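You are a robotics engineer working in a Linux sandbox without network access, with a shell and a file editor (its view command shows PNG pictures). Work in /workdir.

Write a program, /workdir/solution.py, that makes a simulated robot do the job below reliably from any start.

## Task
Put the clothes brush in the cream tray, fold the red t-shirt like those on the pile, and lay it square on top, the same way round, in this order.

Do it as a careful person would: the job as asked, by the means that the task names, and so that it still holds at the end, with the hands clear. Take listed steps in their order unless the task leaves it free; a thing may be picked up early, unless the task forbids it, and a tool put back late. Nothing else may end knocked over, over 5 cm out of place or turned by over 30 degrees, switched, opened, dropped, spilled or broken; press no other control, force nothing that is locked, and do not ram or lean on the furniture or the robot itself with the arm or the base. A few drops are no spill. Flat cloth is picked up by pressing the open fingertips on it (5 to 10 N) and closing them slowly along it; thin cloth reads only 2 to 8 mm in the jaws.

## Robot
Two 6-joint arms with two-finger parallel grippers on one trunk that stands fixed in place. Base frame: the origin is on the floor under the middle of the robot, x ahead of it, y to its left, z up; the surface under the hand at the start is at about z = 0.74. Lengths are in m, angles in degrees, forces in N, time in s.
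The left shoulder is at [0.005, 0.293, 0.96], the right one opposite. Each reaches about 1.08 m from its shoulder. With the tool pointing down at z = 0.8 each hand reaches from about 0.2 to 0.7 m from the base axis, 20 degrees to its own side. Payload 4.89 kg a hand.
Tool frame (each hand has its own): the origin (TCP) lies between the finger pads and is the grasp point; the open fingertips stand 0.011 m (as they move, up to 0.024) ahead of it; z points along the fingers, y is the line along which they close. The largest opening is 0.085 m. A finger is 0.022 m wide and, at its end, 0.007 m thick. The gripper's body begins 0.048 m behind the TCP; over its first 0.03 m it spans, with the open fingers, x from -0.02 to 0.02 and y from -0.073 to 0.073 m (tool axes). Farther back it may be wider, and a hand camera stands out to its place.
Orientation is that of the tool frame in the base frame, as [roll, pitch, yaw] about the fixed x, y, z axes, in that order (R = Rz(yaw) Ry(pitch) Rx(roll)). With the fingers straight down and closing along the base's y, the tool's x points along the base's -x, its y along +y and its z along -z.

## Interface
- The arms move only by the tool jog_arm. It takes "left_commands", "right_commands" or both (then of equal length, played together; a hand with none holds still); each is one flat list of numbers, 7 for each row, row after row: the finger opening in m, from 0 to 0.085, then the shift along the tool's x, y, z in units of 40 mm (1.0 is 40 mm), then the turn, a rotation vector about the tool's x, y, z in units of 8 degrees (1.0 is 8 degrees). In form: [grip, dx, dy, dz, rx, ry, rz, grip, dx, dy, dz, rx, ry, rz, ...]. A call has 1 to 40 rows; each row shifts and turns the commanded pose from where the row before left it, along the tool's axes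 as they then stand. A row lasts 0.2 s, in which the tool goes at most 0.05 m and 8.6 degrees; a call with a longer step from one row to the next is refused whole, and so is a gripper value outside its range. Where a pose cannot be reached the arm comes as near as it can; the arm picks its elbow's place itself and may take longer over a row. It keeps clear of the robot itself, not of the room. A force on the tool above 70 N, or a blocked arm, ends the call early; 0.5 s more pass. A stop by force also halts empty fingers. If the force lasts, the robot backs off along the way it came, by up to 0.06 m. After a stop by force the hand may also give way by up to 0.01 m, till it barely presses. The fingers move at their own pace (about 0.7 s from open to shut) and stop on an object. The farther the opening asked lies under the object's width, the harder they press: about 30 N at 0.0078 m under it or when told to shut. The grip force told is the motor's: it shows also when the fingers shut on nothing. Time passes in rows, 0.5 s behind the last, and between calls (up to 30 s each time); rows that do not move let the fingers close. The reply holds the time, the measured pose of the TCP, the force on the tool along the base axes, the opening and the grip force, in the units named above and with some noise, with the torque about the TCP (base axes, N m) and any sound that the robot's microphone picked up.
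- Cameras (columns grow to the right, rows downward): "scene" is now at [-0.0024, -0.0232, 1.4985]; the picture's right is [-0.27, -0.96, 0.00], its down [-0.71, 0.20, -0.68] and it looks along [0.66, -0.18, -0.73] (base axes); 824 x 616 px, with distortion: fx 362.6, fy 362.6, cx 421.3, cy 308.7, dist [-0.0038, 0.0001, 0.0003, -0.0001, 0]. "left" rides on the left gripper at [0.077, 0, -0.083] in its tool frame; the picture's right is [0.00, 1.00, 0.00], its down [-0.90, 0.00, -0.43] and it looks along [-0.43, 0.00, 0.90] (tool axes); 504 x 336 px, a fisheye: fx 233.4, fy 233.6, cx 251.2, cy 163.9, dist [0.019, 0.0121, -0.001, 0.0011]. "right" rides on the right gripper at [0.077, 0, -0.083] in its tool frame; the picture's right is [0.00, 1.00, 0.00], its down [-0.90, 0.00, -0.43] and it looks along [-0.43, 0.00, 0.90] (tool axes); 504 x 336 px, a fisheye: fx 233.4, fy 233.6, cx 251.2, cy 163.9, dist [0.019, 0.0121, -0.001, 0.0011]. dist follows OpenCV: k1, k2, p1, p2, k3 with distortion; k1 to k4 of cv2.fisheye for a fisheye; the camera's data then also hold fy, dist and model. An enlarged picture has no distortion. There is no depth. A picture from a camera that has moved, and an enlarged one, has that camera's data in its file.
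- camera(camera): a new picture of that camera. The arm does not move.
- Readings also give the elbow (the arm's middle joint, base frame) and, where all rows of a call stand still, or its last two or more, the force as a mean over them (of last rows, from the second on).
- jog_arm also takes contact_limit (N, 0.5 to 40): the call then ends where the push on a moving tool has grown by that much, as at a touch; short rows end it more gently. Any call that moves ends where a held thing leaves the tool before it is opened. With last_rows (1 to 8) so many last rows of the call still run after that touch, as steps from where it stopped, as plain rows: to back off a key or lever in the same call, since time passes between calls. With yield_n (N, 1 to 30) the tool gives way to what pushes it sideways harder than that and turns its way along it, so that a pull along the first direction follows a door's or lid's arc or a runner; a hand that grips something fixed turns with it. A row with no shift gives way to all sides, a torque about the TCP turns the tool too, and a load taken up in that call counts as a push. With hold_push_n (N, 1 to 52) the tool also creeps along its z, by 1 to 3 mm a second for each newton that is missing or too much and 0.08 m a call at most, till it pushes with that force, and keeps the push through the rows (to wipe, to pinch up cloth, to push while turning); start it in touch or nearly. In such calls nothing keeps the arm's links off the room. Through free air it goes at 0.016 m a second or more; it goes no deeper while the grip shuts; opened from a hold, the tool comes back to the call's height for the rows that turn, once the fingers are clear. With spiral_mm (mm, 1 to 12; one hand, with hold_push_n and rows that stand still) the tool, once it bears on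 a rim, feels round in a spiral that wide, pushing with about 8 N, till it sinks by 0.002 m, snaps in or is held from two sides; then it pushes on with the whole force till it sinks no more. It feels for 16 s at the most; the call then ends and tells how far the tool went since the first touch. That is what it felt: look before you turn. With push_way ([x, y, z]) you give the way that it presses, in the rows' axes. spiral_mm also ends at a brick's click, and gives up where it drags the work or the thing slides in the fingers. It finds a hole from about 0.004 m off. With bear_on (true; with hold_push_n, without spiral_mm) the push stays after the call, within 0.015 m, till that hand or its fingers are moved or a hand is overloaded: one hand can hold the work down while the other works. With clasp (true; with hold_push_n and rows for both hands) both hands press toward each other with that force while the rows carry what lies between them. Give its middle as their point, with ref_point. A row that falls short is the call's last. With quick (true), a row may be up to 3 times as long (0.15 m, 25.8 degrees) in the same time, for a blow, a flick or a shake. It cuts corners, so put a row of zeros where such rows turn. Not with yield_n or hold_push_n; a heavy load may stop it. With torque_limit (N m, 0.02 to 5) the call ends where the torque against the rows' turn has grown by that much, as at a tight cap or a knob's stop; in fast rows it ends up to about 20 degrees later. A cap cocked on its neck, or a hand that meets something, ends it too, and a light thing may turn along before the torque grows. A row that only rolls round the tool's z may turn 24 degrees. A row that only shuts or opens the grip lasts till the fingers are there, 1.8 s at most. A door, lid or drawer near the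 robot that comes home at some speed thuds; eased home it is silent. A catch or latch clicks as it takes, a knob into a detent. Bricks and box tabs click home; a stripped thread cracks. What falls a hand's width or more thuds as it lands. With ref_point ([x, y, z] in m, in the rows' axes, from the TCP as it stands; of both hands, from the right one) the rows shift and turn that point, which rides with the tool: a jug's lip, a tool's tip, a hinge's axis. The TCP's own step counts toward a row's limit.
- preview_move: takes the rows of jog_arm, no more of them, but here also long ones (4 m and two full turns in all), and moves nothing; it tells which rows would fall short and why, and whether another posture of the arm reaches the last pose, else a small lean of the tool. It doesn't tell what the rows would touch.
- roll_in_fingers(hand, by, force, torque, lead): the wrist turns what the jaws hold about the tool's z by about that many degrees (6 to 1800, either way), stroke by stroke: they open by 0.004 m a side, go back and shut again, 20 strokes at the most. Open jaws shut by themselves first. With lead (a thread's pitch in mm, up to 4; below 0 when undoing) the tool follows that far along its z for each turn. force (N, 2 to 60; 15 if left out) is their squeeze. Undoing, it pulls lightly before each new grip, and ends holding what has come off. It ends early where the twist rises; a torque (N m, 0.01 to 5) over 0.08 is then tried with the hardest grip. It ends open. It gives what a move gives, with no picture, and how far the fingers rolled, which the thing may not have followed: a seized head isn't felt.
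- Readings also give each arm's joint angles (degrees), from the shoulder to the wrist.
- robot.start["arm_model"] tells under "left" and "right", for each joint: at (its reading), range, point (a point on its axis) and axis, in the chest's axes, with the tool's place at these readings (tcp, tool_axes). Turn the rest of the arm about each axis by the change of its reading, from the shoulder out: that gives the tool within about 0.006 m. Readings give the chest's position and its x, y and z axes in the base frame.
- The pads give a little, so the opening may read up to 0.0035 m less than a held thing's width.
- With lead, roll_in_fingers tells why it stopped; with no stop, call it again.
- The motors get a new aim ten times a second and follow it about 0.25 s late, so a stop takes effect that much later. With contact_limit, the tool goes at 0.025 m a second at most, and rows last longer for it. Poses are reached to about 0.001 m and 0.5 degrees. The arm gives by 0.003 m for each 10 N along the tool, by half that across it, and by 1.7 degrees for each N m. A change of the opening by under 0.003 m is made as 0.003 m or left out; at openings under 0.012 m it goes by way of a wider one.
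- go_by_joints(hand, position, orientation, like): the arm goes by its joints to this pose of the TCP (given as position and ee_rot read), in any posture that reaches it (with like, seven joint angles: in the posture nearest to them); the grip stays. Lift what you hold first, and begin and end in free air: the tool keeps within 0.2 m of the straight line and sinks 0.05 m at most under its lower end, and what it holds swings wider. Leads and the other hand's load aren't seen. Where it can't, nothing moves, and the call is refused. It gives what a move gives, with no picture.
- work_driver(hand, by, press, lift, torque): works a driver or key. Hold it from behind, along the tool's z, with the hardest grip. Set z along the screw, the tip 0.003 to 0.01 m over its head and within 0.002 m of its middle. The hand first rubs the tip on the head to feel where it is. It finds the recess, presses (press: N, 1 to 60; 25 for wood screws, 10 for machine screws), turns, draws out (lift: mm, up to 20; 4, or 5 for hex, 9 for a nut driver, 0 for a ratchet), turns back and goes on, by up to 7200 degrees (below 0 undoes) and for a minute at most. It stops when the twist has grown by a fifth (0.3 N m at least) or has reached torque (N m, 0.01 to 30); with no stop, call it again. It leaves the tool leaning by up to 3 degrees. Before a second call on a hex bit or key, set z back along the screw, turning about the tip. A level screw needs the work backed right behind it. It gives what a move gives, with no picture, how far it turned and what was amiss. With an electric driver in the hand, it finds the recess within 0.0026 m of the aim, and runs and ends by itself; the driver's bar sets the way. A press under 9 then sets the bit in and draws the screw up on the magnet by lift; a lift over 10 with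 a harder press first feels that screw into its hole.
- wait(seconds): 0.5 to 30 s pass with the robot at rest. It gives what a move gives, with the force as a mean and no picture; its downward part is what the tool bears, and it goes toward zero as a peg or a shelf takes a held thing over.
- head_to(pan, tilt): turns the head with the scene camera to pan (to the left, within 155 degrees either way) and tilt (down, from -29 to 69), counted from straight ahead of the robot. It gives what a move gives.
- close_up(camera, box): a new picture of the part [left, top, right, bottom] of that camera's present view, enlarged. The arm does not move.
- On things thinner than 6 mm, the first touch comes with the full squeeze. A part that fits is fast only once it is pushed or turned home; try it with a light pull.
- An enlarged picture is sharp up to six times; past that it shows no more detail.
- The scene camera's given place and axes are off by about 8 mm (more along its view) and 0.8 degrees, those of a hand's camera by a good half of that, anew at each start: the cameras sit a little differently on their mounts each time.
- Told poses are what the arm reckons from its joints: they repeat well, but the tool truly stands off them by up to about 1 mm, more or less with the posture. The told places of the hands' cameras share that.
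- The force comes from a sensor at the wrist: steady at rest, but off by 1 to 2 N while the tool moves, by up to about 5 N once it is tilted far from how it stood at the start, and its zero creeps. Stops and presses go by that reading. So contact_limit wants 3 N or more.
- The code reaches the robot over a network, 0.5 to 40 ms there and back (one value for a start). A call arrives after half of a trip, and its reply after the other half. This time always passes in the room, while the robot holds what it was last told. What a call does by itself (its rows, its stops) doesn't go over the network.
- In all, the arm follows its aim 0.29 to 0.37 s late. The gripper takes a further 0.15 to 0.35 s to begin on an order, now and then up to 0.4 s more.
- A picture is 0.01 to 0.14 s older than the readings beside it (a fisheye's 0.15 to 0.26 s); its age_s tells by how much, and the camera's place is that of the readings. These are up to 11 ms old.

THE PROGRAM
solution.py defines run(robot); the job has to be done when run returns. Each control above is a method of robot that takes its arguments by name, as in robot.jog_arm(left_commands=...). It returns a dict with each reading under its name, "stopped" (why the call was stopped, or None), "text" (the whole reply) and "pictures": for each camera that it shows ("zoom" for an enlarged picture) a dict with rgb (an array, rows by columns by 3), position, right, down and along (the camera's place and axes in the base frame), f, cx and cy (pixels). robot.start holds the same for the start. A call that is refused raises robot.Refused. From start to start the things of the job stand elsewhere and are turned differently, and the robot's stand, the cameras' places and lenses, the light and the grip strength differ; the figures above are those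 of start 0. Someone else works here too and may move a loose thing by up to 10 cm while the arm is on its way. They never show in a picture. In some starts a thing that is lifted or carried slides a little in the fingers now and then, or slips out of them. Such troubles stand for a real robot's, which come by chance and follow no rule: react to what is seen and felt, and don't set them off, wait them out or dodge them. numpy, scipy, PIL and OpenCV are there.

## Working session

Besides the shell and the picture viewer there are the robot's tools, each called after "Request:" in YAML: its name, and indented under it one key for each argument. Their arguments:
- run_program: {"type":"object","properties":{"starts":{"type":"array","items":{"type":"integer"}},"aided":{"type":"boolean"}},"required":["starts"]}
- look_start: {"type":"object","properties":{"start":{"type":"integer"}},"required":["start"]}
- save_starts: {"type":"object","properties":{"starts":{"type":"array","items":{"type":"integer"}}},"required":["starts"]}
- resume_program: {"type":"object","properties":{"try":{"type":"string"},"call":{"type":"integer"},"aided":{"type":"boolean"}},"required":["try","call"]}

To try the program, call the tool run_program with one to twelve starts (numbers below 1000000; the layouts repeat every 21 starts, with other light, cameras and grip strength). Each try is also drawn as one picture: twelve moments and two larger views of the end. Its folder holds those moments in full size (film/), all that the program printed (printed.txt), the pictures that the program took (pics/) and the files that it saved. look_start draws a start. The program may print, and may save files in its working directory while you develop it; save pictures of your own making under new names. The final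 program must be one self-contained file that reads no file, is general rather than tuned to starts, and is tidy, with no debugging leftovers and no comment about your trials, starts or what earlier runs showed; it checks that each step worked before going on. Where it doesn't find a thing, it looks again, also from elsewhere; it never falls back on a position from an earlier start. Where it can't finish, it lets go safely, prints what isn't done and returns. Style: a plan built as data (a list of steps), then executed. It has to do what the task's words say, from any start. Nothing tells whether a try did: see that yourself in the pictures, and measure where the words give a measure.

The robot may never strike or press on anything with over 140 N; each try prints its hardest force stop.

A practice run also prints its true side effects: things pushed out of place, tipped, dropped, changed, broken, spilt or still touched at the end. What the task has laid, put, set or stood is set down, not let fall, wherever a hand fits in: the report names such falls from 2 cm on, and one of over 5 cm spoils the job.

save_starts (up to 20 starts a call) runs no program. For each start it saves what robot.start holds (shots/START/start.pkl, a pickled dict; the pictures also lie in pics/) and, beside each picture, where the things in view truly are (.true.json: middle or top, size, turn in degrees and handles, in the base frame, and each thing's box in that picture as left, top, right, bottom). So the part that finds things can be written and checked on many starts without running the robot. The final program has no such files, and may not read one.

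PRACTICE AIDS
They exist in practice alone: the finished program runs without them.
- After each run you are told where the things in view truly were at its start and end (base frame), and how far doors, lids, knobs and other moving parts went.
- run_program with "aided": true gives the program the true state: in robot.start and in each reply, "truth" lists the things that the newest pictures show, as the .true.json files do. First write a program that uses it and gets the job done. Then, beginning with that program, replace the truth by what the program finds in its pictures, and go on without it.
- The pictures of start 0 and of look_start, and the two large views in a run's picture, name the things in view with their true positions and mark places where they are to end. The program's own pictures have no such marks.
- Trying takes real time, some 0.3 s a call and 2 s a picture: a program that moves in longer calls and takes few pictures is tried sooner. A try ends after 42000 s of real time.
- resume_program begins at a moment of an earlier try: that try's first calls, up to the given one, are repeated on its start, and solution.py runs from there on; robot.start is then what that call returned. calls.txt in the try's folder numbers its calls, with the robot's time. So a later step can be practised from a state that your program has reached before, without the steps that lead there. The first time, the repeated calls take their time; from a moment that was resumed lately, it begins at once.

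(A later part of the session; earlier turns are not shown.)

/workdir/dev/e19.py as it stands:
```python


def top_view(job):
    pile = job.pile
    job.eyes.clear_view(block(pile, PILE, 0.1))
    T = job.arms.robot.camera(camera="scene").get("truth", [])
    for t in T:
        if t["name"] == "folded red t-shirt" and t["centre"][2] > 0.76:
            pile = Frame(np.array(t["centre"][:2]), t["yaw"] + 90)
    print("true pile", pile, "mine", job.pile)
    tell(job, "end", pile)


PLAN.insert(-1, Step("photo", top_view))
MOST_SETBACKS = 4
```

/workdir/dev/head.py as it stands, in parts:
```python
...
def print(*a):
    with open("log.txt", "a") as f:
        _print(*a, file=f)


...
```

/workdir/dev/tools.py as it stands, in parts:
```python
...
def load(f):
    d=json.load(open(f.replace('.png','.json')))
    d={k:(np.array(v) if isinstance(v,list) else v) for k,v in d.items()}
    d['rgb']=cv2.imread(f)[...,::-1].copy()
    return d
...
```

```bash
cd /workdir && cat src/s2_camera.py src/s4_shirt.py
```

```text
# ---------------------------------------------------------------- pictures

class Picture:
    """A picture with its camera, whose told place is put right by a small turn and shift (mount)."""

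    def __init__(self, data, mount=np.zeros(6), arm_balls=()):
        self.data = data
        self.arm_balls = arm_balls
        told = np.stack([data["right"], data["down"], data["along"]], 1)
        self.axes = told @ Rotation.from_rotvec(mount[:3]).as_matrix()
        self.position = np.asarray(data["position"]) + told @ mount[3:]
        self.shape = data["rgb"].shape[:2]

    def pixels(self, points):
        d = self.data
        x, y, z = np.moveaxis((np.asarray(points, float) - self.position) @ self.axes, -1, 0)
        a, b = x / np.maximum(z, 1e-3), y / np.maximum(z, 1e-3)
        if d.get("model") == "fisheye":
            off_axis = np.hypot(x, y) + 1e-12
            angle = np.arctan2(off_axis, z)
            scale = angle * np.polyval([*d["dist"][::-1], 1], angle ** 2) / off_axis
            a, b = x * scale, y * scale
        elif d.get("dist") is not None:
            k1, k2, p1, p2, k3 = d["dist"]
            a, b = np.clip(a, -20, 20), np.clip(b, -20, 20)
            r2 = np.minimum(a * a + b * b, 3)
            radial = np.polyval([k3, k2, k1, 1], r2)
            a, b = a * radial + 2 * p1 * a * b + p2 * (r2 + 2 * a * a), b * radial + p1 * (r2 + 2 * b * b) + 2 * p2 * a * b
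        return np.clip(np.stack([d["cx"] + d["f"] * a, d["cy"] + d.get("fy", d["f"]) * b], -1), -3e4, 3e4)

    def span(self, length, xy):
        """About how many pixels this length takes up at a place on the table."""
        return round(length * self.data["f"] / norm(above(xy, 0.0) - self.position))

    def sample(self, image, points):
        """The values of an image of this picture's size at a grid of points."""
        pixels = self.pixels(points).astype(np.float32)
        return cv2.remap(image.astype(np.float32), pixels[..., 0], pixels[..., 1], cv2.INTER_LINEAR)

    def cover(self, solids):
        """The pixels taken up by convex solids, each given by points."""
        mask = np.zeros(self.shape, np.uint8)
        for points in solids:
            points = points[(points - self.position) @ self.axes[:, 2] > 0.02]
            if len(points):
                cv2.fillConvexPoly(mask, cv2.convexHull(self.pixels(points).astype(np.int32)), 1)
        return mask > 0

    @cached_property
    def channels(self):
        """The logarithms of red, green and blue."""
        return np.moveaxis(np.log(cv2.GaussianBlur(self.data["rgb"].astype(np.float32), (0, 0), 0.8) + 4), 2, 0)

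    @cached_property
    def hidden(self):
        """The pixels that the arms may take up."""
        rims = []
        for balls in self.arm_balls:
            for middle, radius in zip(balls, BALL_RADII + 0.012):
                across = np.linalg.svd((middle - self.position)[None])[2][1:]
                rims.append(middle + radius * unit(np.arange(0, 360, 30)) @ across)
        return self.cover(rims)

    @cached_property
    def red(self):
        r, g, b = self.channels
        return (r - g - 1.2 * np.maximum(g - b, 0) > 0.4) & (r > np.log(22))


def block(frame, size, margin=0.0):
    """The corners of a box that stands on the table."""
    corners = frame.box(size, margin)
    return np.vstack([above(corners, 0.0), above(corners, size[2])])


def share_hidden(eye, points, postures, balls=slice(None)):
    """For each posture of an arm, the share of the points that it hides from the eye."""
    lengths = norm(points - eye)
    middles = postures[:, balls] - eye
    along = middles @ ((points - eye) / lengths[:, None]).T
    nearest = np.clip(along, 0, lengths)
    squared = (middles ** 2).sum(2)[..., None] - 2 * nearest * along + nearest ** 2
    return (squared < (BALL_RADII[balls, None] + 0.02) ** 2).any(1).mean(1)


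class Eyes:
    """The scene camera on the head, and the cameras on the hands."""

    def __init__(self, robot, arms):
        self.robot, self.arms = robot, arms
        self.mount = np.zeros(6)
        self.wide = self.look()

    def develop(self, data):
        return Picture(data, self.mount, [balls_at(h, self.arms.aim[h]) for h in HANDS])

    def look(self):
        self.wide = self.develop(self.robot.camera(camera="scene")["pictures"]["scene"])
        return self.wide

    def from_hand(self, hand):
        return Picture(self.robot.camera(camera=hand)["pictures"][hand])

    def turn_to(self, point):
        way = point - self.wide.position * UP
        self.robot.head_to(pan=float(angle_of(way)), tilt=float(min(np.degrees(np.arctan2(-way[2], norm(way[:2]))), 65)))
        return self.look()

    def close_up(self, points):
        """An enlarged picture that holds all the points; the head turns if it has to."""
        size = np.array(self.wide.shape[::-1])
        pixels = self.wide.pixels(points)
        if (pixels < 0).any() or (pixels > size).any():
            pixels = self.turn_to(np.mean(points, 0)).pixels(points)
        box = np.clip([pixels.min(0), pixels.max(0)], 0, size)
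        return self.develop(self.robot.close_up(camera="scene", box=[int(v) for v in box.ravel()])["pictures"]["zoom"])

    def step_aside(self, points, hands):
        """Take those of these hands aside that are low or hide one of the points, and tell whether they got there."""
        arms, options = self.arms, {}
        for hand in hands:
            now = arms.aim[hand]
            if now.pos[2] < TABLE_Z + 0.2 or share_hidden(self.wide.position, points, balls_at(hand, now)[None])[0] > 0:
                rest = resting_options(hand, now)
                options[hand] = rest._replace(cost=rest.cost + 600 * share_hidden(self.wide.position, points, arm_posture(hand, *rest[:3])[1]))
        return not options or arms.move({h: arms.aim[h].raised_to(0.2) for h in options}, arms.choose(options, arms.aim))

    def clear_view(self, corners, hands=HANDS):
        """Take these hands out of the way, then give a close-up of the space between the corners."""
        corners = np.asarray(corners)
        points = np.unique((2 * corners[:, None] + corners).reshape(-1, 3) / 3, axis=0)
        if not self.step_aside(points, hands):
            for hand in reversed(hands):
                self.step_aside(points, [hand])
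        return self.close_up(corners)


class Patch:
    """A square grid of places on the table."""

    def __init__(self, middle, half, cell):
        self.corner, self.cell = np.asarray(middle[:2]) - half, cell
        ticks = np.arange(0, 2 * half, cell)
        self.xy = self.corner + np.stack(np.meshgrid(ticks, ticks, indexing="ij"), -1)

    def read(self, values, xy):
        index = np.moveaxis((np.asarray(xy) - self.corner) / self.cell, -1, 0)
        return ndimage.map_coordinates(values, index, order=1, mode="nearest")


def largest_blob(mask):
    labels, count = ndimage.label(mask)
    return labels == 1 + np.argmax(np.bincount(labels.ravel())[1:]) if count else mask > 0


class Silhouette:
    """The largest red shape round a place, seen from above as if it lay at this height."""

    def __init__(self, picture, middle, blind=False, height=0.005, half=0.6, table=None):
        self.patch = Patch(middle, half, 0.0025)
        mask = picture.sample(picture.red & ~np.asarray(blind), above(self.patch.xy, height)) > 0.5
        if table is not None:
            mask &= table.moved(-0.1, 0).beyond(self.patch.xy, (TABLE[0] + 0.2, TABLE[1])) < 0
        self.mask = ndimage.binary_fill_holes(largest_blob(ndimage.binary_opening(mask, np.ones((2, 2)))))
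        self.points = self.patch.xy[self.mask]
        self.area = len(self.points) * self.patch.cell ** 2

    @cached_property
    def depths(self):
        inside, outside = (cv2.distanceTransform(m.astype(np.uint8), cv2.DIST_L2, 5) for m in (self.mask, ~self.mask))
        return ndimage.gaussian_filter((inside - outside).astype(float), 1.0) * self.patch.cell

    def depth(self, xy):
        """How far the places lie inside the outline; below zero outside it."""
        return self.patch.read(self.depths, xy)

    def extent(self, start, way, most=0.7):
        """How far the shape reaches from each start along the way."""
        lengths = np.arange(0, most, 0.001)
        return ((self.depth(np.asarray(start)[..., None, :] + lengths[:, None] * way) > 0) * lengths).max(-1)


# ---------------------------------------------------------------- measuring the shirt

def hang_length(picture, top, pile):
    """How far the cloth hangs down below this point; None if the picture doesn't show it."""
    side = np.append(unit(angle_of(top - picture.position) + 90), 0)
    across, down = np.meshgrid(np.arange(-0.2, 0.2, 0.004), np.arange(0, top[2] - TABLE_Z + 0.04, 0.004))
    cloth = largest_blob(picture.sample(picture.red & ~picture.cover([pile]), top + across[..., None] * side - down[..., None] * UP) > 0.5)
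    return down[cloth].max() if cloth.sum() > 200 else None


def inside_edge(shirt, xy, inset):
    """The nearest place so far inside the outline, and the heading into the cloth there."""
    places = shirt.patch.xy[abs(shirt.depths - inset) < 0.002]
    if not len(places):
        raise Setback("the shirt is not where it was laid")
    spot = places[np.argmin(norm(places - xy))]
    ring = unit(np.arange(0, 360, 20))
    return spot, angle_of(shirt.depth(spot + 0.025 * ring) @ ring)


def find_tip(shirt, root, allowed=None):
    """Where to pinch the end of the cloth that lies farthest from the root, and the heading into the cloth."""
    points = shirt.points if allowed is None else shirt.points[allowed]
    if len(points) < 50:
        raise Setback("the shirt's end is not seen on the table")
    tip = points[np.argmax(norm(points - root))]
    heading = angle_of(shirt.points[norm(shirt.points - tip) < 0.05].mean(0) - tip)
    return tip + 0.028 * unit(heading), heading


class Doubled(NamedTuple):
    """The shirt doubled along a line between two points of its edge, in that line's frame, and how well that fits what is seen."""
    misfit: float
    shift: float
    hem_hand: str
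    sleeves: np.ndarray
    across: np.ndarray
    flaps: np.ndarray


def match_doubled(shirt, line, width):
    """A shirt that hung between two hands lies doubled behind their line, so its outline tells which points they held."""
    across = np.linspace(-0.45, 0.45, 28) * width
    seen = shirt.extent(line.world([(0, s) for s in across]), -line.ahead)
    outline = subdivided(SHIRT, 0.012)
    inward = [0.38, 0] - outline[::2]
    holds = outline[::2] + 0.025 * inward / norm(inward)[:, None]

    def doubled(left, right):
        fold, scale = Frame((left + right) / 2, angle_of(left - right) - 90), [1, width / norm(left - right)]
        depth, along = (fold.local(outline) * scale).T
        flaps = np.where(abs(along - across[:, None]) < 0.009, depth, 0)
        error = seen - abs(flaps).max(1)
        shift = np.median(error)
        misfit = abs(error - shift).mean() + 0.15 * abs(shift) + 0.1 * abs(norm(left - right) - width)
        return Doubled(misfit, shift, "left" if left[0] < right[0] else "right", fold.local(SLEEVE_SPOTS) * scale, across, flaps)

    pairs = holds[np.argwhere(abs(norm(holds[:, None] - holds) + 0.03 - np.clip(width, 0.4, 0.78)) < 0.07)]
    return min((doubled(*pair) for pair in pairs), key=lambda match: match.misfit)


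def find_sleeves(shirt, line, width, doubled):
    """Where each hand is to pinch a sleeve of the doubled shirt."""
    print("   fit %.3f shift %.3f" % doubled[:2], doubled.hem_hand, doubled.sleeves.round(3).tolist())  # DEV
    if doubled.misfit > 0.05 or abs(doubled.shift) > 0.16:
        raise Setback("the shirt does not lie open enough to tell its sleeves")
    found = {}
    for hand, (depth, along) in zip(HANDS, doubled.sleeves[np.argsort(-doubled.sleeves[:, 1])]):
        other_flap = np.interp(along, doubled.across, (-np.sign(depth) * doubled.flaps).max(1))
        if abs(along) < width / 2 - 0.13 and abs(depth) < other_flap + 0.02:
            raise Setback("a sleeve lies under other cloth")
        found[hand] = inside_edge(shirt, line.world([-abs(depth) - doubled.shift, along]), 0.022)
    return found


def square_up(shirt, frame, stations):
    """The frame at the middle of the cloth's near edge, and the cloth's reach to either side at these distances from it."""
    across = np.linspace(-0.18, 0.18, 19)
    for _ in range(4):
        sides = np.array([shirt.extent(frame.world([(s, 0) for s in stations]), SIDE[h] * frame.left, 0.45) for h in HANDS])
        frame = frame.moved(0, np.median(sides[0] - sides[1]) / 2)
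        edge = 0.2 - shirt.extent(frame.world([(0.2, s) for s in across]), -frame.ahead, 0.4)
        slope, offset = siegelslopes(edge, across)
        frame = frame.moved(offset, 0, -np.degrees(np.arctan(slope)))
    print("   squared", frame, "edge", (edge - offset - slope * across)[::2], "sides", sides.tolist())  # DEV
    if abs(edge - offset - slope * across).mean() > 0.012:
        raise Setback("the shirt's near edge is not straight")
    return frame, sides


def follow(shirt, frame, outline):
    """The frame near the given one that lays this piece of outline on the cloth's edge."""
    def misfit(move):
        return shirt.depth(frame.moved(*move).world(outline))

    rough = min(((0, left, 0) for left in np.arange(-0.1, 0.15, 0.01)), key=lambda move: abs(misfit(move)).mean())
    fit = least_squares(misfit, rough, loss="soft_l1", f_scale=0.003, x_scale=[0.01, 0.01, 3])
    print("   follow", fit.x, "%.4f" % abs(fit.fun).mean())  # DEV
    if abs(fit.fun).mean() > 0.008:
        raise Setback("the shirt no longer lies as it was laid")
    return frame.moved(*fit.x)


def find_letters(picture, shirt, height=0.005):
    """The places at which the pale lettering shows on the cloth."""
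    green = picture.sample(picture.channels[1], above(shirt.patch.xy, height))
    inside = shirt.depths > 0.03
    return shirt.patch.xy[inside & (green > np.median(green[shirt.mask]) + 0.9)] if inside.any() else np.zeros((0, 2))


def pleated_area(picture, chest, height):
    """How much of the folded shirt's top round the lettering shows a pleat's dark line or the edge of its sheen."""
    cell = 0.00125
    ahead, left = np.meshgrid(np.arange(-0.13, 0.09, cell), np.arange(-0.13, 0.1, cell), indexing="ij")
    red, green = (picture.sample(channel, above(chest.world(np.stack([ahead, left], -1)), height)) for channel in picture.channels[:2])
    letters = (green > np.median(green) + 0.8) & (abs(ahead) < 0.08) & (abs(left) < 0.1)
    plain = ndimage.distance_transform_edt(~letters) * cell > 0.015
    light, sheen = (ndimage.gaussian_filter(image, (1, 3)) for image in ((red + green) / 2, green - red))
    lines = (ndimage.grey_closing(light, (9, 1)) - light > 0.2) | (abs(ndimage.gaussian_filter(sheen, 1, order=(1, 0))) > 0.06)
    return (lines & plain).sum() * cell ** 2
```

```bash
cd /workdir && cat src/s3_find.py; cat dev/ds.sh dev/cmp.sh dev/mk2.sh dev/final.sh dev/keep.sh dev/fl.sh dev/lg.sh
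```

```text
# ---------------------------------------------------------------- finding the rigid things

def find_table(picture):
    """The table's middle and heading, from where the colour round the red shirts begins and ends; None unless that fills it."""
    patch = Patch((0.7, 0.0), 1.6, 0.005)
    grid = above(patch.xy, 0.0)
    seen = picture.sample(~picture.hidden & ~ndimage.binary_dilation(picture.red, iterations=3), grid) > 0.99
    cloth = ndimage.binary_opening(picture.sample(picture.red, grid) > 0.5, iterations=8) & (norm(patch.xy) < 1.2)
    ring = seen & (abs(ndimage.distance_transform_edt(~cloth) * patch.cell - 0.11) < 0.07)
    if cloth.sum() < 200 or not ring.any():
        return None
    middle = np.median(patch.xy[cloth], axis=0)
    colours = np.stack([cv2.GaussianBlur(picture.sample(c, grid), (0, 0), 0.8) for c in picture.channels], -1)
    change = colours - np.median(colours[ring], axis=0)
    shade = change.mean(2)
    likeness = np.exp(-(norm(change - shade[..., None]) / 0.07) ** 2 - (shade / 0.5) ** 2)
    slope = np.stack(np.gradient(likeness), -1)
    at_edge = ndimage.binary_erosion(seen, iterations=4) & (norm(slope) > 0.02)
    places, slope = patch.xy[at_edge], slope[at_edge]
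    ticks = np.arange(-1.6, 1.6, 0.005)

    def rise(way, among=slice(None)):
        votes = np.histogram((places[among] - middle) @ way, ticks, weights=slope[among] @ way)[0]
        return ndimage.gaussian_filter1d(votes, 1.2)

    yaws = np.arange(-70, 70, 0.25)
    votes = np.array([rise(unit(yaw)) for yaw in yaws]) * (abs(ticks[1:] + 0.33) < 0.25)
    best, front = np.unravel_index(np.argmax(votes), votes.shape)
    table = Frame(middle, yaws[best]).moved(ticks[front] + 0.0025 + TABLE[0] / 2, 0)
    ends = ndimage.gaussian_filter1d(rise(table.left, abs(table.local(places)[:, 0]) < TABLE[0] / 2), 2.0)
    span = round(TABLE[1] / 0.005)
    table = table.moved(0, ticks[np.argmax(ends[:-span] - ends[span:])] + TABLE[1] / 2)
    top = seen & (table.beyond(patch.xy, TABLE) < 0)
    return table if (likeness[top] > 0.3).sum() > 0.6 * top.sum() else None


def best_box(picture, image, height, size, patch, yaws, table):
    """The box in which the image stands out most from a band round it: the contrast, and the box's frame."""
    plan = picture.sample(image, above(patch.xy, height)) * (table.beyond(patch.xy, TABLE) < 0.0)
    plan = cv2.GaussianBlur(plan, (0, 0), 0.03 * size[0] / patch.cell)
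    centre = (len(plan) - 1) / 2
    inner, outer = (tuple(int((s + band) / patch.cell) // 2 * 2 + 1 for s in size[1::-1]) for band in (0, 0.04))
    share = np.prod(inner) / np.prod(outer)
    best = (-np.inf, None)
    for yaw in yaws:
        turned = cv2.warpAffine(plan, cv2.getRotationMatrix2D((centre, centre), -float(yaw), 1), plan.shape)
        contrast = (cv2.blur(turned, inner) - cv2.blur(turned, outer)) / (1 - share)
        peak = np.unravel_index(np.argmax(contrast), contrast.shape)
        if contrast[peak] > best[0]:
            best = (contrast[peak], Frame(patch.corner + centre * patch.cell, yaw).moved(*(np.array(peak) - centre) * patch.cell))
    return best


def find_box(picture, image, height, size, table, near, least, turn=90):
    """The frame of a box-shaped thing, sought near a place or on the whole table; None if none stands out enough."""
    patch = Patch(table.origin, 0.9, 0.006) if near is None else Patch(near, 0.16 + 0.7 * size[0], 0.004)
    rough = best_box(picture, image, height, size, patch, table.yaw + np.arange(-turn, turn, 6), table)[1]
    patch = Patch(rough.origin, 0.04 + 0.7 * size[0], 0.0015)
    contrast, frame = best_box(picture, image, height, size, patch, rough.yaw + np.arange(-6, 6.1, 0.5), table)
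    print("   box", size, "contrast %.2f" % contrast, frame)  # DEV
    return frame if contrast > least else None


def on_table(picture, table):
    """The pixels that show the table top or what lies on it."""
    return picture.cover([above(subdivided(table.box(TABLE, -0.03), 0.05), 0.0)]) & ~picture.hidden


def levelled(image, among):
    """The image less the even slope that most of these pixels follow, as the light falls off."""
    terms = np.stack([*np.indices(image.shape) / len(image), np.ones(image.shape)], -1)
    places, values = terms[among][::61], image[among][::61]
    return image - terms @ least_squares(lambda k: places @ k - values, [0, 0, np.median(values)], loss="soft_l1", f_scale=0.01).x


def creaminess(picture, table):
    """From 0 to 1 for each pixel, as it is lighter and warmer than the table."""
    r, g, b = picture.channels
    shown = on_table(picture, table) & ~picture.red
    if not shown.any():
        return np.zeros(picture.shape)
    cream, light = levelled(r - b + (r + g + b) / 6, shown), levelled(r, shown)
    overexposed = (r > np.log(253)) & (light > 0.04)
    return np.clip((cream - 0.02) / 0.14, overexposed, 1) * (light > -0.25) * (r - g < 0.6) * shown


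def find_tray(picture, table, near=None, others=()):
    """The tray's frame. others are solids that may cover a part of it."""
    image = np.where(picture.cover(others), 0.45, creaminess(picture, table))
    return find_box(picture, image, 0.012, (TRAY[0] + 0.012, TRAY[1] + 0.01), table, near, 0.35)


def tray_has_moved(picture, table, tray, hand_pose):
    """Whether some of the tray shows outside its known place; the hand and the brush in it may hide the rest."""
    brush = block(Frame(hand_pose.pos[:2], hand_pose.yaw), (*BRUSH[:2], 0.06), 0.02) + (hand_pose.pos[2] - TABLE_Z - 0.04) * UP
    patch = Patch(tray.origin, 0.2, 0.002)
    cream = picture.sample(creaminess(picture, table) * ~picture.cover([brush]), above(patch.xy, 0.012)) > 0.5
    astray = ndimage.binary_opening(cream & (tray.beyond(patch.xy, TRAY) > 0.012), np.ones((5, 5)))
    print("   astray", astray.sum() * patch.cell ** 2)  # DEV
    return astray.sum() * patch.cell ** 2 > 0.001


def find_print(picture, guess, height):
    """The frame of the pale lettering on a red shirt's chest; None unless all of it shows near the guess."""
    patch = Patch(guess.origin, 0.13, 0.002)
    green, cloth = (picture.sample(image, above(patch.xy, height)) for image in (picture.channels[1], picture.red))
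    cloth = ndimage.binary_fill_holes(cloth > 0.5) & (norm(patch.xy - guess.origin) < 0.125)
    letters = patch.xy[cloth & (green > np.median(green[cloth]) + 0.8)] if cloth.any() else []
    if len(letters) < 500:
        return None
    spreads, axes = np.linalg.eigh(np.cov(letters.T))
    print("   print", len(letters), letters.mean(0), np.sqrt(spreads), "%.1f" % wrap(angle_of(axes[:, 0]), 180))  # DEV
    if abs(np.sqrt(spreads) - [0.025, 0.04]).max() > 0.006:
        return None
    return Frame(letters.mean(0), guess.yaw + wrap(angle_of(axes[:, 0]) - PRINT_SLANT - guess.yaw, 180))


def find_pile(picture, table, near, top, chest):
    """The pile by its outline, and more exactly by the top shirt's print if its frame on the pile (chest) is known."""
    image = np.where(picture.hidden, 0.4, ndimage.binary_fill_holes(picture.red))
    body = find_box(picture, image, 0.6 * top, np.add(PILE[:2], 0.8 * top - 0.026), table, near, 0.5, 36)
    for middle in (near, body and body.origin):
        if middle is not None and chest:
            lettering = find_print(picture, Frame(middle, table.yaw).moved(*chest.origin), top)
            if lettering:
                return lettering.moved(0, 0, -chest.yaw).moved(*-chest.origin)
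    # The sloping shoulders leave the far corners empty, which draws the best box back.
    return body and body.moved(0.01, 0)


def find_brush(picture, table, top, near=None):
    """The brush by its wooden back at the height top; if it has rolled over, by the wood and the dark bristles beside it."""
    shown, size = on_table(picture, table), np.add(BRUSH[:2], 0.004)
    r, g, b = picture.channels
    wood = np.clip((g - b - 0.5 * (r - g) - 0.17) / 0.25, 0, 1) * (r > np.log(50)) * shown
    upright = find_box(picture, wood, top - 0.005, size, table, near, 0.55)
    if upright is not None:
        return upright
    by_wood = ndimage.distance_transform_edt(~ndimage.binary_opening(wood > 0.7)) < picture.span(0.03, table.origin if near is None else near)
    bristles = by_wood & shown & ~picture.red & (picture.channels.max(0) < np.log(60))
    return find_box(picture, np.maximum(wood, bristles), top - 0.008, size, table, near, 0.38)


def find_fingertip(picture, pose):
    """The end of the nearer of two shut fingers: where it is, and where the picture shows it (None if it doesn't)."""
    x, y, z = pose.rotation.as_matrix().T
    end = pose.pos + finger_reach(0) * z + 0.007 * y * np.sign(y @ (picture.position - pose.pos))
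    across, along = np.meshgrid(np.arange(-0.065, 0.065, 0.0005), np.arange(-0.065, 0.065, 0.0005))
    grid = end + across[..., None] * x + along[..., None] * z
    pattern = np.ones((57, 81), np.float32)
    pattern[:33, 18:63] = 0
    match = cv2.matchTemplate(picture.sample(np.logaddexp(picture.channels.max(0), 3.0), grid), pattern, cv2.TM_CCOEFF_NORMED)
    row, column = np.unravel_index(np.argmax(match), match.shape)
    print("   tip %.2f" % match.max(), end, across[0, column + 40].round(4), along[row + 32, 0].round(4))  # DEV
    face_on = abs(y @ (end - picture.position)) > 0.7 * norm(end - picture.position)
    return end, picture.pixels(grid[row + 32, column + 40]) if face_on and match.max() > 0.78 else None
#!/bin/bash
cd /workdir; sh dev/mk2.sh dev/e19.py; python3 dev/sites.py "$@" 2>&1 | sed -E 's/\|(hang|diag|sleeve|flat|half|halved|side|turn)//g; s/site /s/g; s/push (.)[a-z]* ([-0-9.]*) [-0-9.]* [-0-9.]* [-0-9.]* cost /\1\2 c/g' | cut -c1-260
cd /workdir; sh dev/ds.sh $(seq 0 19) > /tmp/after.txt; grep '!!\|Error' /tmp/after.txt
for i in $(seq 0 19); do grep site /tmp/log$i.txt | tail -3 | sed -E 's/.*array\(\[ *([^]]*)\]\), yaw=(.*)\)/\1,\2/' | tr '\n' '|'; echo; done > /tmp/sites_after.txt
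python3 - <<'F'
import numpy as np
A,B=[[np.array([eval(x) for x in l.strip().split('|')[:3]]) for l in open('/tmp/sites_%s.txt'%n)] for n in ('before','after')]
for i,(a,b) in enumerate(zip(A,B)):
    d=[(k,(b-a)[k].round(2).tolist()) for k in range(3) if abs(b-a)[k].max()>0]
    if d: print(i,d)
F
#!/bin/bash
# usage: dev/mk2.sh driver.py  -> solution.py = src/s0 + dev head + rest of src + driver
cd /workdir; cat src/s0_base.py dev/head.py src/s[1-9]_*.py "$@" > solution.py; python3 -m py_compile solution.py
#!/bin/bash
cd /workdir; cat src/s[0-9]_*.py | grep -v '# DEV$' > solution.py; python3 -m py_compile solution.py
python3 - <<'G'
import ast,re,builtins
s=open('/workdir/solution.py').read(); t=ast.parse(s)
loads={n.id for n in ast.walk(t) if isinstance(n,ast.Name) and isinstance(n.ctx,ast.Load)}
attrs={n.attr for n in ast.walk(t) if isinstance(n,ast.Attribute) and isinstance(n.ctx,ast.Load)}
defs={n.id for n in ast.walk(t) if isinstance(n,ast.Name) and isinstance(n.ctx,ast.Store)}|{n.name for n in ast.walk(t) if isinstance(n,(ast.FunctionDef,ast.ClassDef))}|{(a.asname or a.name) for n in ast.walk(t) if isinstance(n,(ast.Import,ast.ImportFrom)) for a in n.names}
args={n.arg for n in ast.walk(t) if isinstance(n,ast.arg)}|{n.name for n in ast.walk(t) if isinstance(n,ast.ExceptHandler)}
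print('unused',defs-loads-attrs); print('undefined',loads-defs-args-set(dir(builtins)))
print('unused attrs',{n.attr for n in ast.walk(t) if isinstance(n,ast.Attribute) and isinstance(n.ctx,ast.Store)}-attrs)
for f in ast.walk(t):
    if isinstance(f,ast.FunctionDef):
        st={n.id for n in ast.walk(f) if isinstance(n,ast.Name) and isinstance(n.ctx,ast.Store)}|{a.arg for a in f.args.args}
        u=st-{n.id for n in ast.walk(f) if isinstance(n,ast.Name) and isinstance(n.ctx,ast.Load)}-{'_','self'}
        if u: print(f.name,u)
print(len(s.split('\n')),'lines, longest',max(map(len,s.split('\n'))),'triple blanks',s.count('\n\n\n\n'),'prints',s.count(' print('))
G
#!/bin/bash
# keep.sh run : copy pictures and logs to data/
for d in /workdir/runs/$1_start*; do s=${d##*start}; mkdir -p /workdir/data/$1/$s; cp -r $d/pics $d/calls.txt /workdir/data/$1/$s/; cp $d/log.txt $d/printed.txt /workdir/data/$1/$s/ 2>/dev/null; done
r=$1; shift; for s in "$@"; do f=/workdir/data/$r/$s/log.txt; echo -n "$s: "; sed -n '/== open_out/,$p' $f | grep "^hang\|   lifted\|^taut\|Could\|^==\|^length\|^check " | sed -E "s/ t [0-9].*//; s/   lifted //; s/'left': /L/; s/'right': /R/; s/, [0-9.]+\)/)/g; s/[{}()]//g; s/ T .*//; s/^(length [0-9.]+).*/\1/; s/([LR])0\.00/\1/g; s/== (.)[a-z]*_?(.).*/\U\1\2/; s/Could not.*/FAIL/; s/hang 0/h/; s/taut 0/w/; s/overhang 0/o/; s/pleats 0/p/" | tr '\n' ' '; echo; grep -A1 "^end" $f | grep truth | sed -E 's/.*(\[[^]]*\])\] 0\.[0-9]+ (0\.[0-9]+)/     neck \1 top \2/; s/, /,/g; s/\b0\././g'; done
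#!/bin/bash
# short log: dev/lg.sh run start [from-step]
sed -n "/${3:-.}/,\$p" /workdir/runs/$1_start$2/log.txt | grep -v "box (" | grep -v "   tip " | sed -E 's/([0-9]\.[0-9]{4})[0-9]+/\1/g; s/Frame\(origin=array//g; s/ real [0-9]+//; s/, /,/g; s/ y-?[0-9]+ t\[[^]]*\]//g' | cut -c1-${W:-260}
```

```bash
cd /workdir && cat dev/fake2.py dev/tools.py; cat dev/e20.py; cat dev/sites.py; cat dev/t7.py
```

```text
"""Kinematics-only stand-in for catching errors before a slow run."""
import sys, os, pickle, json, runpy, time, numpy as np
from scipy.spatial.transform import Rotation as Rot
G={}
exec(''.join(open('/workdir/dev/lib%d.py'%i).read() for i in range(5)),G)
class Refused(Exception): pass
class Fake:
    Refused=Refused
    def __init__(s,i):
        s.start=pickle.load(open(f'/workdir/shots/{i}/start.pkl','rb'))
        T={}
        for c in ['scene','left','right']:
            for t in json.load(open(f'/workdir/shots/{i}/pics/000_{c}.true.json'))['things']: T[t['name']]=t
        s.start['truth']=list(T.values()); s.st=dict(s.start); s.t=0
    def log(s,*a):
        with open('log.txt','a') as f: print(*a,file=f)
    def jog_arm(s,contact_limit=None,**kw):
        st=dict(s.st); st['stopped']=None
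        tr={h:[(np.array(st[h+'_position']),Rot.from_euler('xyz',st[h+'_ee_rot'],degrees=True))] for h in ('left','right')}
        for h in ('left','right'):
            c=kw.get(h+'_commands')
            if c is None: continue
            c=np.array(c).reshape(-1,7); assert 1<=len(c)<=40
            if contact_limit and contact_limit<5: c=c[:max(1,len(c)//3)]; st['stopped']='the force on the tool changed'
            p=np.array(st[h+'_position']); R=Rot.from_euler('xyz',st[h+'_ee_rot'],degrees=True)
            for r in c:
                k=3 if kw.get('quick') else 1
                assert np.linalg.norm(r[1:4])*0.04<=0.05*k and np.linalg.norm(r[4:])*8<=8.6*k and 0<=r[0]<=0.085, r
                p=p+R.apply(r[1:4]*0.04); R=R*Rot.from_rotvec(np.radians(r[4:]*8))
                q=G['ik'](h,p,R); tr[h].append((p,R))
                if q is None or q[1]>0.812 or q[0][2]>160 or abs(q[0][5])>172: s.log('   !! reach',h,p.round(2),q)
            st[h+'_position']=p.tolist(); st[h+'_ee_rot']=R.as_euler('xyz',degrees=True).tolist(); st[h+'_opening']=max(0.005,round(float(r[0]),3)); n=len(c)
            tipz=(p+R.apply([0,0,G['tip'](r[0])]))[2]-0.009*np.hypot(*R.apply([0,0,1.])[:2])
            st[h+'_wrist_force']=[0,0,round(max(0,(0.7435-tipz)*3300),1)]
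        gs=[]
        for k in range(1,n+1):
            B=[G['body'](h,*tr[h][min(k,len(tr[h])-1)]) for h in tr]
            if B[0] is not None and B[1] is not None: gs.append((G['gap'](*B),k))
        if gs and min(gs)[0]<0.01: s.log('   !! arms',np.round(min(gs),3),'t',s.t,[tr[h][min(min(gs)[1],len(tr[h])-1)][0].round(2) for h in tr])
        s.t+=0.6+0.2*n; st['time']=round(s.t,1); s.st=st
        return st
    def camera(s,camera): return dict(s.start)
    def close_up(s,camera,box): return dict(s.start,pictures={'zoom':s.start['pictures'][camera]})
    def head_to(s,pan,tilt): s.t+=1.1; return s.st
    def wait(s,seconds): return s.st
if __name__=='__main__':
    os.chdir('/tmp')
    for i in sys.argv[1:]:
        open('log.txt','w').close()
        print('--- start',i)
        try: runpy.run_path('/workdir/solution.py')['run'](Fake(int(i)))
        finally: print(open('log.txt').read())
import sys, json, pickle, glob
import numpy as np, cv2
sys.path.insert(0,'/workdir/dev')
from lib0 import project, plan_view, red
def load(f):
    d=json.load(open(f.replace('.png','.json')))
    d={k:(np.array(v) if isinstance(v,list) else v) for k,v in d.items()}
    d['rgb']=cv2.imread(f)[...,::-1].copy()
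    return d
def gridview(f,z,x0,x1,y0,y1,res=0.001,grid=0.1):
    v=plan_view(load(f),z,x0,x1,y0,y1,res)
    o=v.copy()
    for x in np.arange(np.ceil(x0/grid)*grid,x1,grid):
        r=int((x1-x)/res); cv2.line(o,(0,r),(o.shape[1],r),(255,255,0),1); cv2.putText(v,'%.1f'%x,(2,r),0,0.4,(0,0,0),1)
    for y in np.arange(np.ceil(y0/grid)*grid,y1,grid):
        c=int((y1-y)/res); cv2.line(o,(c,0),(c,o.shape[0]),(255,255,0),1); cv2.putText(v,'%.1f'%y,(c,12),0,0.4,(0,0,0),1)
    return cv2.addWeighted(v,0.7,o,0.3,0)
def save(f,ims,cols=None):
    if isinstance(ims,list):
        cols=cols or len(ims)
        h=max(i.shape[0] for i in ims); w=max(i.shape[1] for i in ims)
        W=np.zeros((h*((len(ims)+cols-1)//cols),w*cols,3),np.uint8)
        for k,i in enumerate(ims): W[(k//cols)*h:(k//cols)*h+i.shape[0],(k%cols)*w:(k%cols)*w+i.shape[1]]=i
        ims=W
    cv2.imwrite(f,ims[...,::-1])


def run(robot):
    job = restore(robot)
    arms, eyes = job.arms, job.eyes
    job.shirt = Frame(np.array([0.422, 0.134]), 6.9)
    length = see_halved(job)
    slide_pile(job, 0.08)
    for t in robot.camera(camera="scene")["truth"]:
        if t["name"] == "folded red t-shirt" and t["centre"][2] > 0.76:
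            print("mine", job.pile)
            job.pile = Frame(np.array(t["centre"][:2]), t["yaw"] + 90)
    print("true pile", job.pile, "mine")
    stations = {"left": 0.025, "right": 0.28}
    pinch(arms, {h: (job.shirt.world([stations[h], 0.15]), job.shirt.yaw) for h in HANDS}, thickness=0.004, firmness=3)
    hold = Hold(arms)
    carry(arms, hold.at(hold.frame, 0, 0.1))
    hold.tauten(hold.width + 0.03, 5)
    carry(arms, *(hold.at(hold.frame, *stop) for stop in [(-0.09, 0.3), (-0.15, 0.5), (-0.15, 0.57)]), step=0.04)
    site = job.pile.moved(np.mean(list(stations.values())) - length / 2, 0, 90)
    tell(job, "side hold T %.1f" % hold.tension(), job.pile)

    def way(stops, step=0.03):
        arms.move(*(hold.at(site, ahead, PILE[2] + height, lean) for ahead, height, lean in stops), step=step)

    def shot(tag):
        eyes.close_up(block(job.pile, (0.372, 0.286, 0.1), 0.08))
        tell(job, tag + " T %.1f" % hold.tension(), job.pile)

    arc = [(-0.13, 0.275, -30), (0.0, 0.17, -35), (0.09, 0.08, -45), (0.15, 0.036, -50)]
    low = [(-0.1, 0.18, -30), (0.02, 0.10, -35), (0.08, 0.055, -45), (0.15, 0.036, -50)]
    flat = [(0.36, 0.52, 0), (0.2, 0.33, -10), (0.0, 0.16, -30), (-0.14, 0.16, -30), (-0.24, 0.30, -30)]
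    drag = [(0.3, 0.52, 0), (0.1, 0.33, -20), (-0.24, 0.30, -30)]
    ways = {"C": (drag, arc), "D": (drag + [(-0.24, 0.17, -30)], low), "E": (flat, low), "B": (flat, arc)}
    for name, (out, back) in ways.items():
        way(out, 0.04)
        shot(name + " turn")
        way(back)
        robot.close_up(camera="left", box=[0, 0, 360, 336])
        shot(name)
        if name != "B":
            way([(0.05, 0.17, -30), (-0.05, 0.28, -30), (-0.03, 0.45, -20), (0.05, 0.53, 0)], 0.045)
    hold.width -= 0.01
    way(back[-1:])
    let_go(arms, opening=0.025)
    top_view(job)
"""Dry run of the cloth stages with ideal perception; draws the sites."""
import sys, os, json, runpy, numpy as np, cv2
sys.path.insert(0,'/workdir/dev'); os.chdir('/tmp')
import fake2
G={}; exec(open('/workdir/solution.py').read(),G)
globals().update({k:G[k] for k in ('Frame','unit','HANDS','PILE','TRAY','TABLE','SIDE')})
_play=G['Arms'].play
def play(self,hands,rows,*a,**k):
    c=[G['clearance'](r) for r in rows]; j=int(np.argmin(c))
    if c[j]<0.024: G['print']('-- gap%.0f@%d/%d'%(1000*c[j],j,len(c)),[(rows[j][h].pos.round(2).tolist(),round(float(rows[j][h].yaw)),rows[j][h].tilt.round().tolist()) for h in HANDS])
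    return _play(self,hands,rows,*a,**k)
G['Arms'].play=play
_lo=G['lay_out']
def lo(job,hold,site,length):
    lay=hold.lay
    def lay2(frame,way,*a):
        e=[site.local(p.pos).round(2).tolist() for p in hold.at(frame,*way[-1]).values()]; G['print']('-- e%.2f,%.2f'%(e[0][0],(e[0][1]+e[1][1])/2)); lay(frame,way,*a)
    hold.lay=lay2; return _lo(job,hold,site,length)
G['lay_out']=lo
Ls=json.load(open('/workdir/dev/layouts.json')); ims=[]
for i in sys.argv[1:]:
    L=Ls[str(int(i)%21)]; open('log.txt','w').close()
    r=fake2.Fake(int(i)); job=G['Job'](r); job.passes=2
    job.see_table(job.eyes.wide)
    job.tray=Frame(np.array(L['tray'][:2]),L['a']); job.pile=job.pile_home=Frame(np.array(L['pile']),L['pile_yaw'])
    im=np.full((200,310,3),255,np.uint8)
    def draw(P,c):
        q=job.table.local(P); cv2.polylines(im,[np.int32(np.c_[155-q[:,1]*200,85-q[:,0]*200])],True,c,1,cv2.LINE_AA)
    draw(job.table.box(TABLE),(0,0,0)); draw(job.tray.box(TRAY),(0,150,150)); draw(job.pile.box(PILE),(0,0,200))
    sites=[]; cols=[(200,200,200),(200,200,200),(0,180,0),(255,0,0),(200,0,200)]
    bs=job.best_site
    def best(outline,*a):
        s=bs(outline,*a); draw(s.world(outline),cols[len(sites)]); sites.append(s); return s
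    job.best_site=best
    class S: points=np.zeros((1,2))
    G['tell']=lambda job,tag='',f=None: G['print']('--',tag,job.arms.reply['time'])
    G['hang_length']=lambda *a:[0.6,0.78][len(sites)-1]
    job.shirt_in=lambda *a:S
    def take(job):
        p=G['truth'](r.start,'red t-shirt')['centre']; job.arms.move({'right':G['Pose']([p[0],p[1],1.04],20.,np.zeros(2),0.)}); job.arms.holding={'right'}
    G['take_up']=take
    G['find_tip']=lambda *a:(sites[-1].origin,sites[-1].yaw)
    G['match_doubled']=lambda *a:G['Doubled'](0,0,'right',0,0,0)
    G['find_sleeves']=lambda s,line,w,d:{'left':(line.world([-.12,.35]),line.yaw-75),'right':(line.world([-.44,0]),line.yaw)}
    G['square_up']=lambda s,f,st:(f,np.full((2,len(st)),.24))
    G['follow']=lambda s,f,o:f; S.patch=G['Patch']((0,0),.1,.01); S.depths=np.ones((20,20)); G['find_letters']=lambda *a:job.shirt.world(np.zeros((200,2)))
    S.extent=staticmethod(lambda *a:np.full(13,.363))
    def taut(self,most,f):
        self.width=0.75 if most>0.8 else 0.5 if most>0.7 else most-0.02
    G['Hold'].tauten=taut
    job.seek=lambda *a,**k:job.pile
    try:
        job.arms.things[TRAY]=job.tray; G['make_room'](job); draw(job.pile.box(PILE),(255,150,150))
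        for st in ('open_out','lay_flat','fold_in_half','check_halved','draw_pile_near','fold_onto_pile','pat_down'):
            G[st](job)
            if st=='lay_flat': draw(job.shirt.world(G['SHIRT']),(0,0,0))
        draw(job.pile.box(PILE),(0,100,255)); ov=sites[-1].local(job.pile.box(PILE))[[0,3],1].round(2); G['print']('-- ov%.2f,%.2f'%tuple(ov)); G['push_pile_back'](job)
    finally:
        T=open('log.txt').read().split('\n')
        out=[]; n={}
        for l in T:
            if '!!' in l: k=l.split()[1]; n[k]=n.get(k,0)+1
            elif l.startswith('--') or l.startswith('push') or 'site' in l:
                if n: out.append('!!'+str(n)); n={}
                out.append(' '.join(l.split()[:2]) if 'site' in l else l.split()[1] if l.startswith('--') else l)
        print(i,'t',round(r.t),'|'.join(out),n)
        open('log%s.txt'%i,'w').write('\n'.join(T))
    cv2.putText(im,i,(270,25),0,0.6,(0,0,0),1); ims.append(im[...,::-1])
import tools; tools.save('/tmp/m.png',ims,4)
import sys; sys.path.insert(0,'/workdir/dev')
from t_table import *
arms=Arms(R(7)); table=Frame(np.array([0.665,-0.68]),-41.5); arms.holding=set(HANDS)
uv=lambda p:(table.local(p)+[0.4,0]).round(3)
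print(uv(ARM_BASE['left']),uv(ARM_BASE['right']),uv(np.array(Ls['7']['tray'])),uv(np.array(Ls['7']['pile'])),Ls['7'])
for l,tl,r,tr in [((0.289,-0.362,1.385),(8,-56),(0.423,-0.858,1.384),(16,-56)),((0.299,-0.365,1.375),(-18,-52),(0.422,-0.864,1.378),(16,-38)),((0.296,-0.361,1.371),(-27,-59),(0.415,-0.86,1.378),(14,-36)),((0.294,-0.4,1.382),(8,-56),(0.405,-0.825,1.388),(8,-39)),((0.314,-0.359,1.273),(9,-30),(0.393,-0.933,1.28),(0,0))]:
    P={'left':Pose(np.array(l),15.,np.array(tl,float)),'right':Pose(np.array(r),15.,np.array(tr,float))}
    A,B=(balls_at(h,P[h]) for h in HANDS); D=norm(A[:,None]-B)-BALL_RADII[:,None]-BALL_RADII; i,j=np.unravel_index(D.argmin(),D.shape)
    print('%.3f'%D.min(),i,j,'hand',uv(np.array(l)),'elbow',uv(B[7]),uv(B[9]),B[7,2].round(2),'upper0',uv(B[0]))
print(np.cumsum([c for r,c in LINKS]))
```

```bash
cd /workdir && cat /tmp/before.txt | cut -c1-230; time sh dev/ds.sh 7 217; ls shots | tr '\n' ' '; python3 -c "
import json
L=json.load(open('dev/layouts.json'))
for k,v in L.items(): print(k,v)"
```

```text
0 t 205 s0|s11|s30|s27|s62|r0.400 c33|ov0.06,0.03|r-0.400 c4 {}
1 t 197 s11|s7|s107|s50|s100|r0.100 c23|ov-0.22,-0.23|l-0.100 c3 {}
2 t 183 s5|s0|s24|s14|s40|ov-0.38,-0.30 {}
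3 t 206 r-0.168 c4|s0|s6|s21|s22|s42|r0.288 c19|ov-0.11,-0.10|r-0.120 c4 {}
4 t 202 s8|s9|s45|s43|s55|r0.280 c36|ov-0.10,-0.08|r-0.280 c4 {}
5 t 184 s6|s0|s23|s13|s44|ov-0.40,-0.30 {}
6 t 204 r-0.151 c4|s12|s15|s42|s141|s122|r0.211 c24|ov-0.19,-0.16|l-0.060 c3 {}
7 t 217 r-0.068 c2|s10|s206|s117|s474|!!{'arms': 1}|s310|r0.358 c19|ov-0.17,0.18|r-0.290 c4 {}
8 t 205 r-0.079 c4|s1|s2|s17|s23|s36|r0.199 c14|ov-0.19,-0.19|l-0.120 c3 {}
9 t 197 s5|s3|s18|s30|s37|r0.130 c33|ov-0.32,-0.20|r-0.130 c4 {}
10 t 205 r-0.096 c8|s7|s7|s22|s42|s53|r0.236 c29|ov-0.17,-0.11|r-0.140 c15 {}
11 t 210 r-0.079 c3|s15|s9|s93|s141|s145|r0.329 c103|ov0.04,-0.06|r-0.250 c4 {}
12 t 202 r-0.209 c4|s6|s0|s48|s22|s90|r0.209 c58|ov-0.08,-0.22 {}
13 t 206 r-0.124 c4|s2|s6|s18|s32|s42|r0.234 c27|ov-0.24,-0.14|r-0.110 c4 {}
14 t 200 r-0.199 c4|s0|s1|s17|s3|s29|r0.199 c13|ov-0.30,-0.21 {}
15 t 205 r-0.101 c4|s1|s0|s19|s17|s36|r0.201 c24|ov-0.18,-0.20|l-0.100 c3 {}
16 t 209 r-0.140 c4|s4|s7|s23|s34|s50|r0.320 c26|ov-0.07,-0.06|r-0.180 c4 {}
17 t 202 l-0.130 c4|s15|s4|s47|s83|s150|r0.130 c28|ov-0.21,-0.18 {}
18 t 198 s7|s8|s61|s46|s78|r0.170 c34|ov-0.14,-0.22|l-0.170 c3 {}
19 t 208 l-0.064 c4|s0|s0|s17|s4|s27|r0.134 c18|ov-0.25,-0.24|l-0.070 c3 {}
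7 t 217 r-0.068 c2|s10|s206|s117|e0.46,0.00|s474|e0.46,0.00|gap-22@6/32|!!{'arms': 1}|s310|r0.358 c19|ov-0.17,0.18|r-0.290 c4 {}
217 t 217 r-0.068 c2|s9|s149|s120|e0.46,0.00|s426|e0.48,0.00|s132|gap18@2/5|r0.318 c13|gap-0@21/22|!!{'arms': 1}|gap17@0/22|ov-0.15,0.20|r-0.250 c6 {}
0 1 10 11 12 13 14 15 16 17 18 19 2 210 211 212 213 214 215 216 217 218 219 220 221 222 223 224 225 226 227 228 230 3 4 5 6 7 8 9 0 {'a': 2.75, 'd': 0.40538243699910514, 'pile': [0.7424278364746343, -0.7118083512077559], 'pile_yaw': 6.5, 'tray': [0.581, 0.167, 0.751], 'v0': 0.36893238787208593}
1 {'a': -2.5, 'd': 0.4973389532188818, 'pile': [0.7644049963548057, -0.3993639252592954], 'pile_yaw': -0.5, 'tray': [0.69, 0.476, 0.751], 'v0': 0.7356443307550461}
2 {'a': -6.25, 'd': 0.3410610560188384, 'pile': [0.6582891291600463, -0.3537124630948175], 'pile_yaw': -5.5, 'tray': [0.577, 0.545, 0.751], 'v0': 0.8345768911207477}
3 {'a': -2.25, 'd': 0.4090410290283472, 'pile': [0.6467649031067365, -0.5009003506466613], 'pile_yaw': -7.5, 'tray': [0.578, 0.265, 0.751], 'v0': 0.5174878681125333}
4 {'a': 5.25, 'd': 0.49193065313733086, 'pile': [0.8324049963548058, -0.5573639252592953], 'pile_yaw': -0.5, 'tray': [0.623, 0.334, 0.751], 'v0': 0.5055933373826373}
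5 {'a': -1.0, 'd': 0.3599465384774452, 'pile': [0.63690469038422, -0.34451522578501914], 'pile_yaw': -10.5, 'tray': [0.552, 0.564, 0.751], 'v0': 0.8035478284215851}
6 {'a': -5.25, 'd': 0.5552859062884592, 'pile': [0.7307649031067365, -0.4019003506466613], 'pile_yaw': -7.5, 'tray': [0.748, 0.369, 0.751], 'v0': 0.6658952290352753}
7 {'a': -41.5, 'd': 0.5488941583861868, 'pile': [0.30129468889208577, -0.814939219643078], 'pile_yaw': -44.5, 'tray': [0.831, -0.143, 0.751], 'v0': 0.6735365919944506}
8 {'a': 4.75, 'd': 0.4019603862112636, 'pile': [0.7040729622220887, -0.43730912763222296], 'pile_yaw': 3.5, 'tray': [0.553, 0.391, 0.751], 'v0': 0.5738641727223758}
9 {'a': 1.0, 'd': 0.44547939243665347, 'pile': [0.762608117565135, -0.49848239623005886], 'pile_yaw': -17.5, 'tray': [0.615, 0.416, 0.751], 'v0': 0.6352034112261294}
10 {'a': 1.0, 'd': 0.4979937932354297, 'pile': [0.835487626304387, -0.429461073976054], 'pile_yaw': -8.5, 'tray': [0.676, 0.414, 0.751], 'v0': 0.6321391190431424}
11 {'a': 7.75, 'd': 0.5407683362261245, 'pile': [0.914631459811092, -0.37661262416332814], 'pile_yaw': 23.5, 'tray': [0.643, 0.474, 0.751], 'v0': 0.6129612871953783}
12 {'a': 2.75, 'd': 0.3251842350449076, 'pile': [0.5802898090537679, -0.09807973330644976], 'pile_yaw': 19.5, 'tray': [0.47, 0.646, 0.751], 'v0': 0.8527063372642465}
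13 {'a': -0.25, 'd': 0.4558981037568809, 'pile': [0.7653002694614407, -0.4697508826134732], 'pile_yaw': -15.5, 'tray': [0.651, 0.353, 0.751], 'v0': 0.5858371540387893}
14 {'a': 0.0, 'd': 0.2629826259572504, 'pile': [0.6369652519145008, -0.3999258598689901], 'pile_yaw': -13.5, 'tray': [0.454, 0.354, 0.751], 'v0': 0.5840000000000001}
15 {'a': 4.75, 'd': 0.3764868967789734, 'pile': [0.7573241515027967, -0.37966141988311874], 'pile_yaw': 5.5, 'tray': [0.512, 0.416, 0.751], 'v0': 0.6021734467928201}
16 {'a': 6.5, 'd': 0.44701573327321753, 'pile': [0.7929261436472809, -0.4591032647982223], 'pile_yaw': 2.5, 'tray': [0.592, 0.309, 0.751], 'v0': 0.46999740085346475}
17 {'a': 8.0, 'd': 0.49597800272511144, 'pile': [0.7802057465262848, -0.20149509667328322], 'pile_yaw': 4.5, 'tray': [0.608, 0.577, 0.751], 'v0': 0.7167674302801663}
18 {'a': -5.0, 'd': 0.49038713178953597, 'pile': [0.7276472324630899, -0.45313542145838326], 'pile_yaw': 9.5, 'tray': [0.726, 0.48, 0.751], 'v0': 0.7714485243188376}
19 {'a': -3.5, 'd': 0.31320523154801716, 'pile': [0.6089939069655952, -0.45076729333691046], 'pile_yaw': -2.5, 'tray': [0.502, 0.41, 0.751], 'v0': 0.6698816341994636}
real	0m15.112s
user	0m14.878s
sys	0m0.433s
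```

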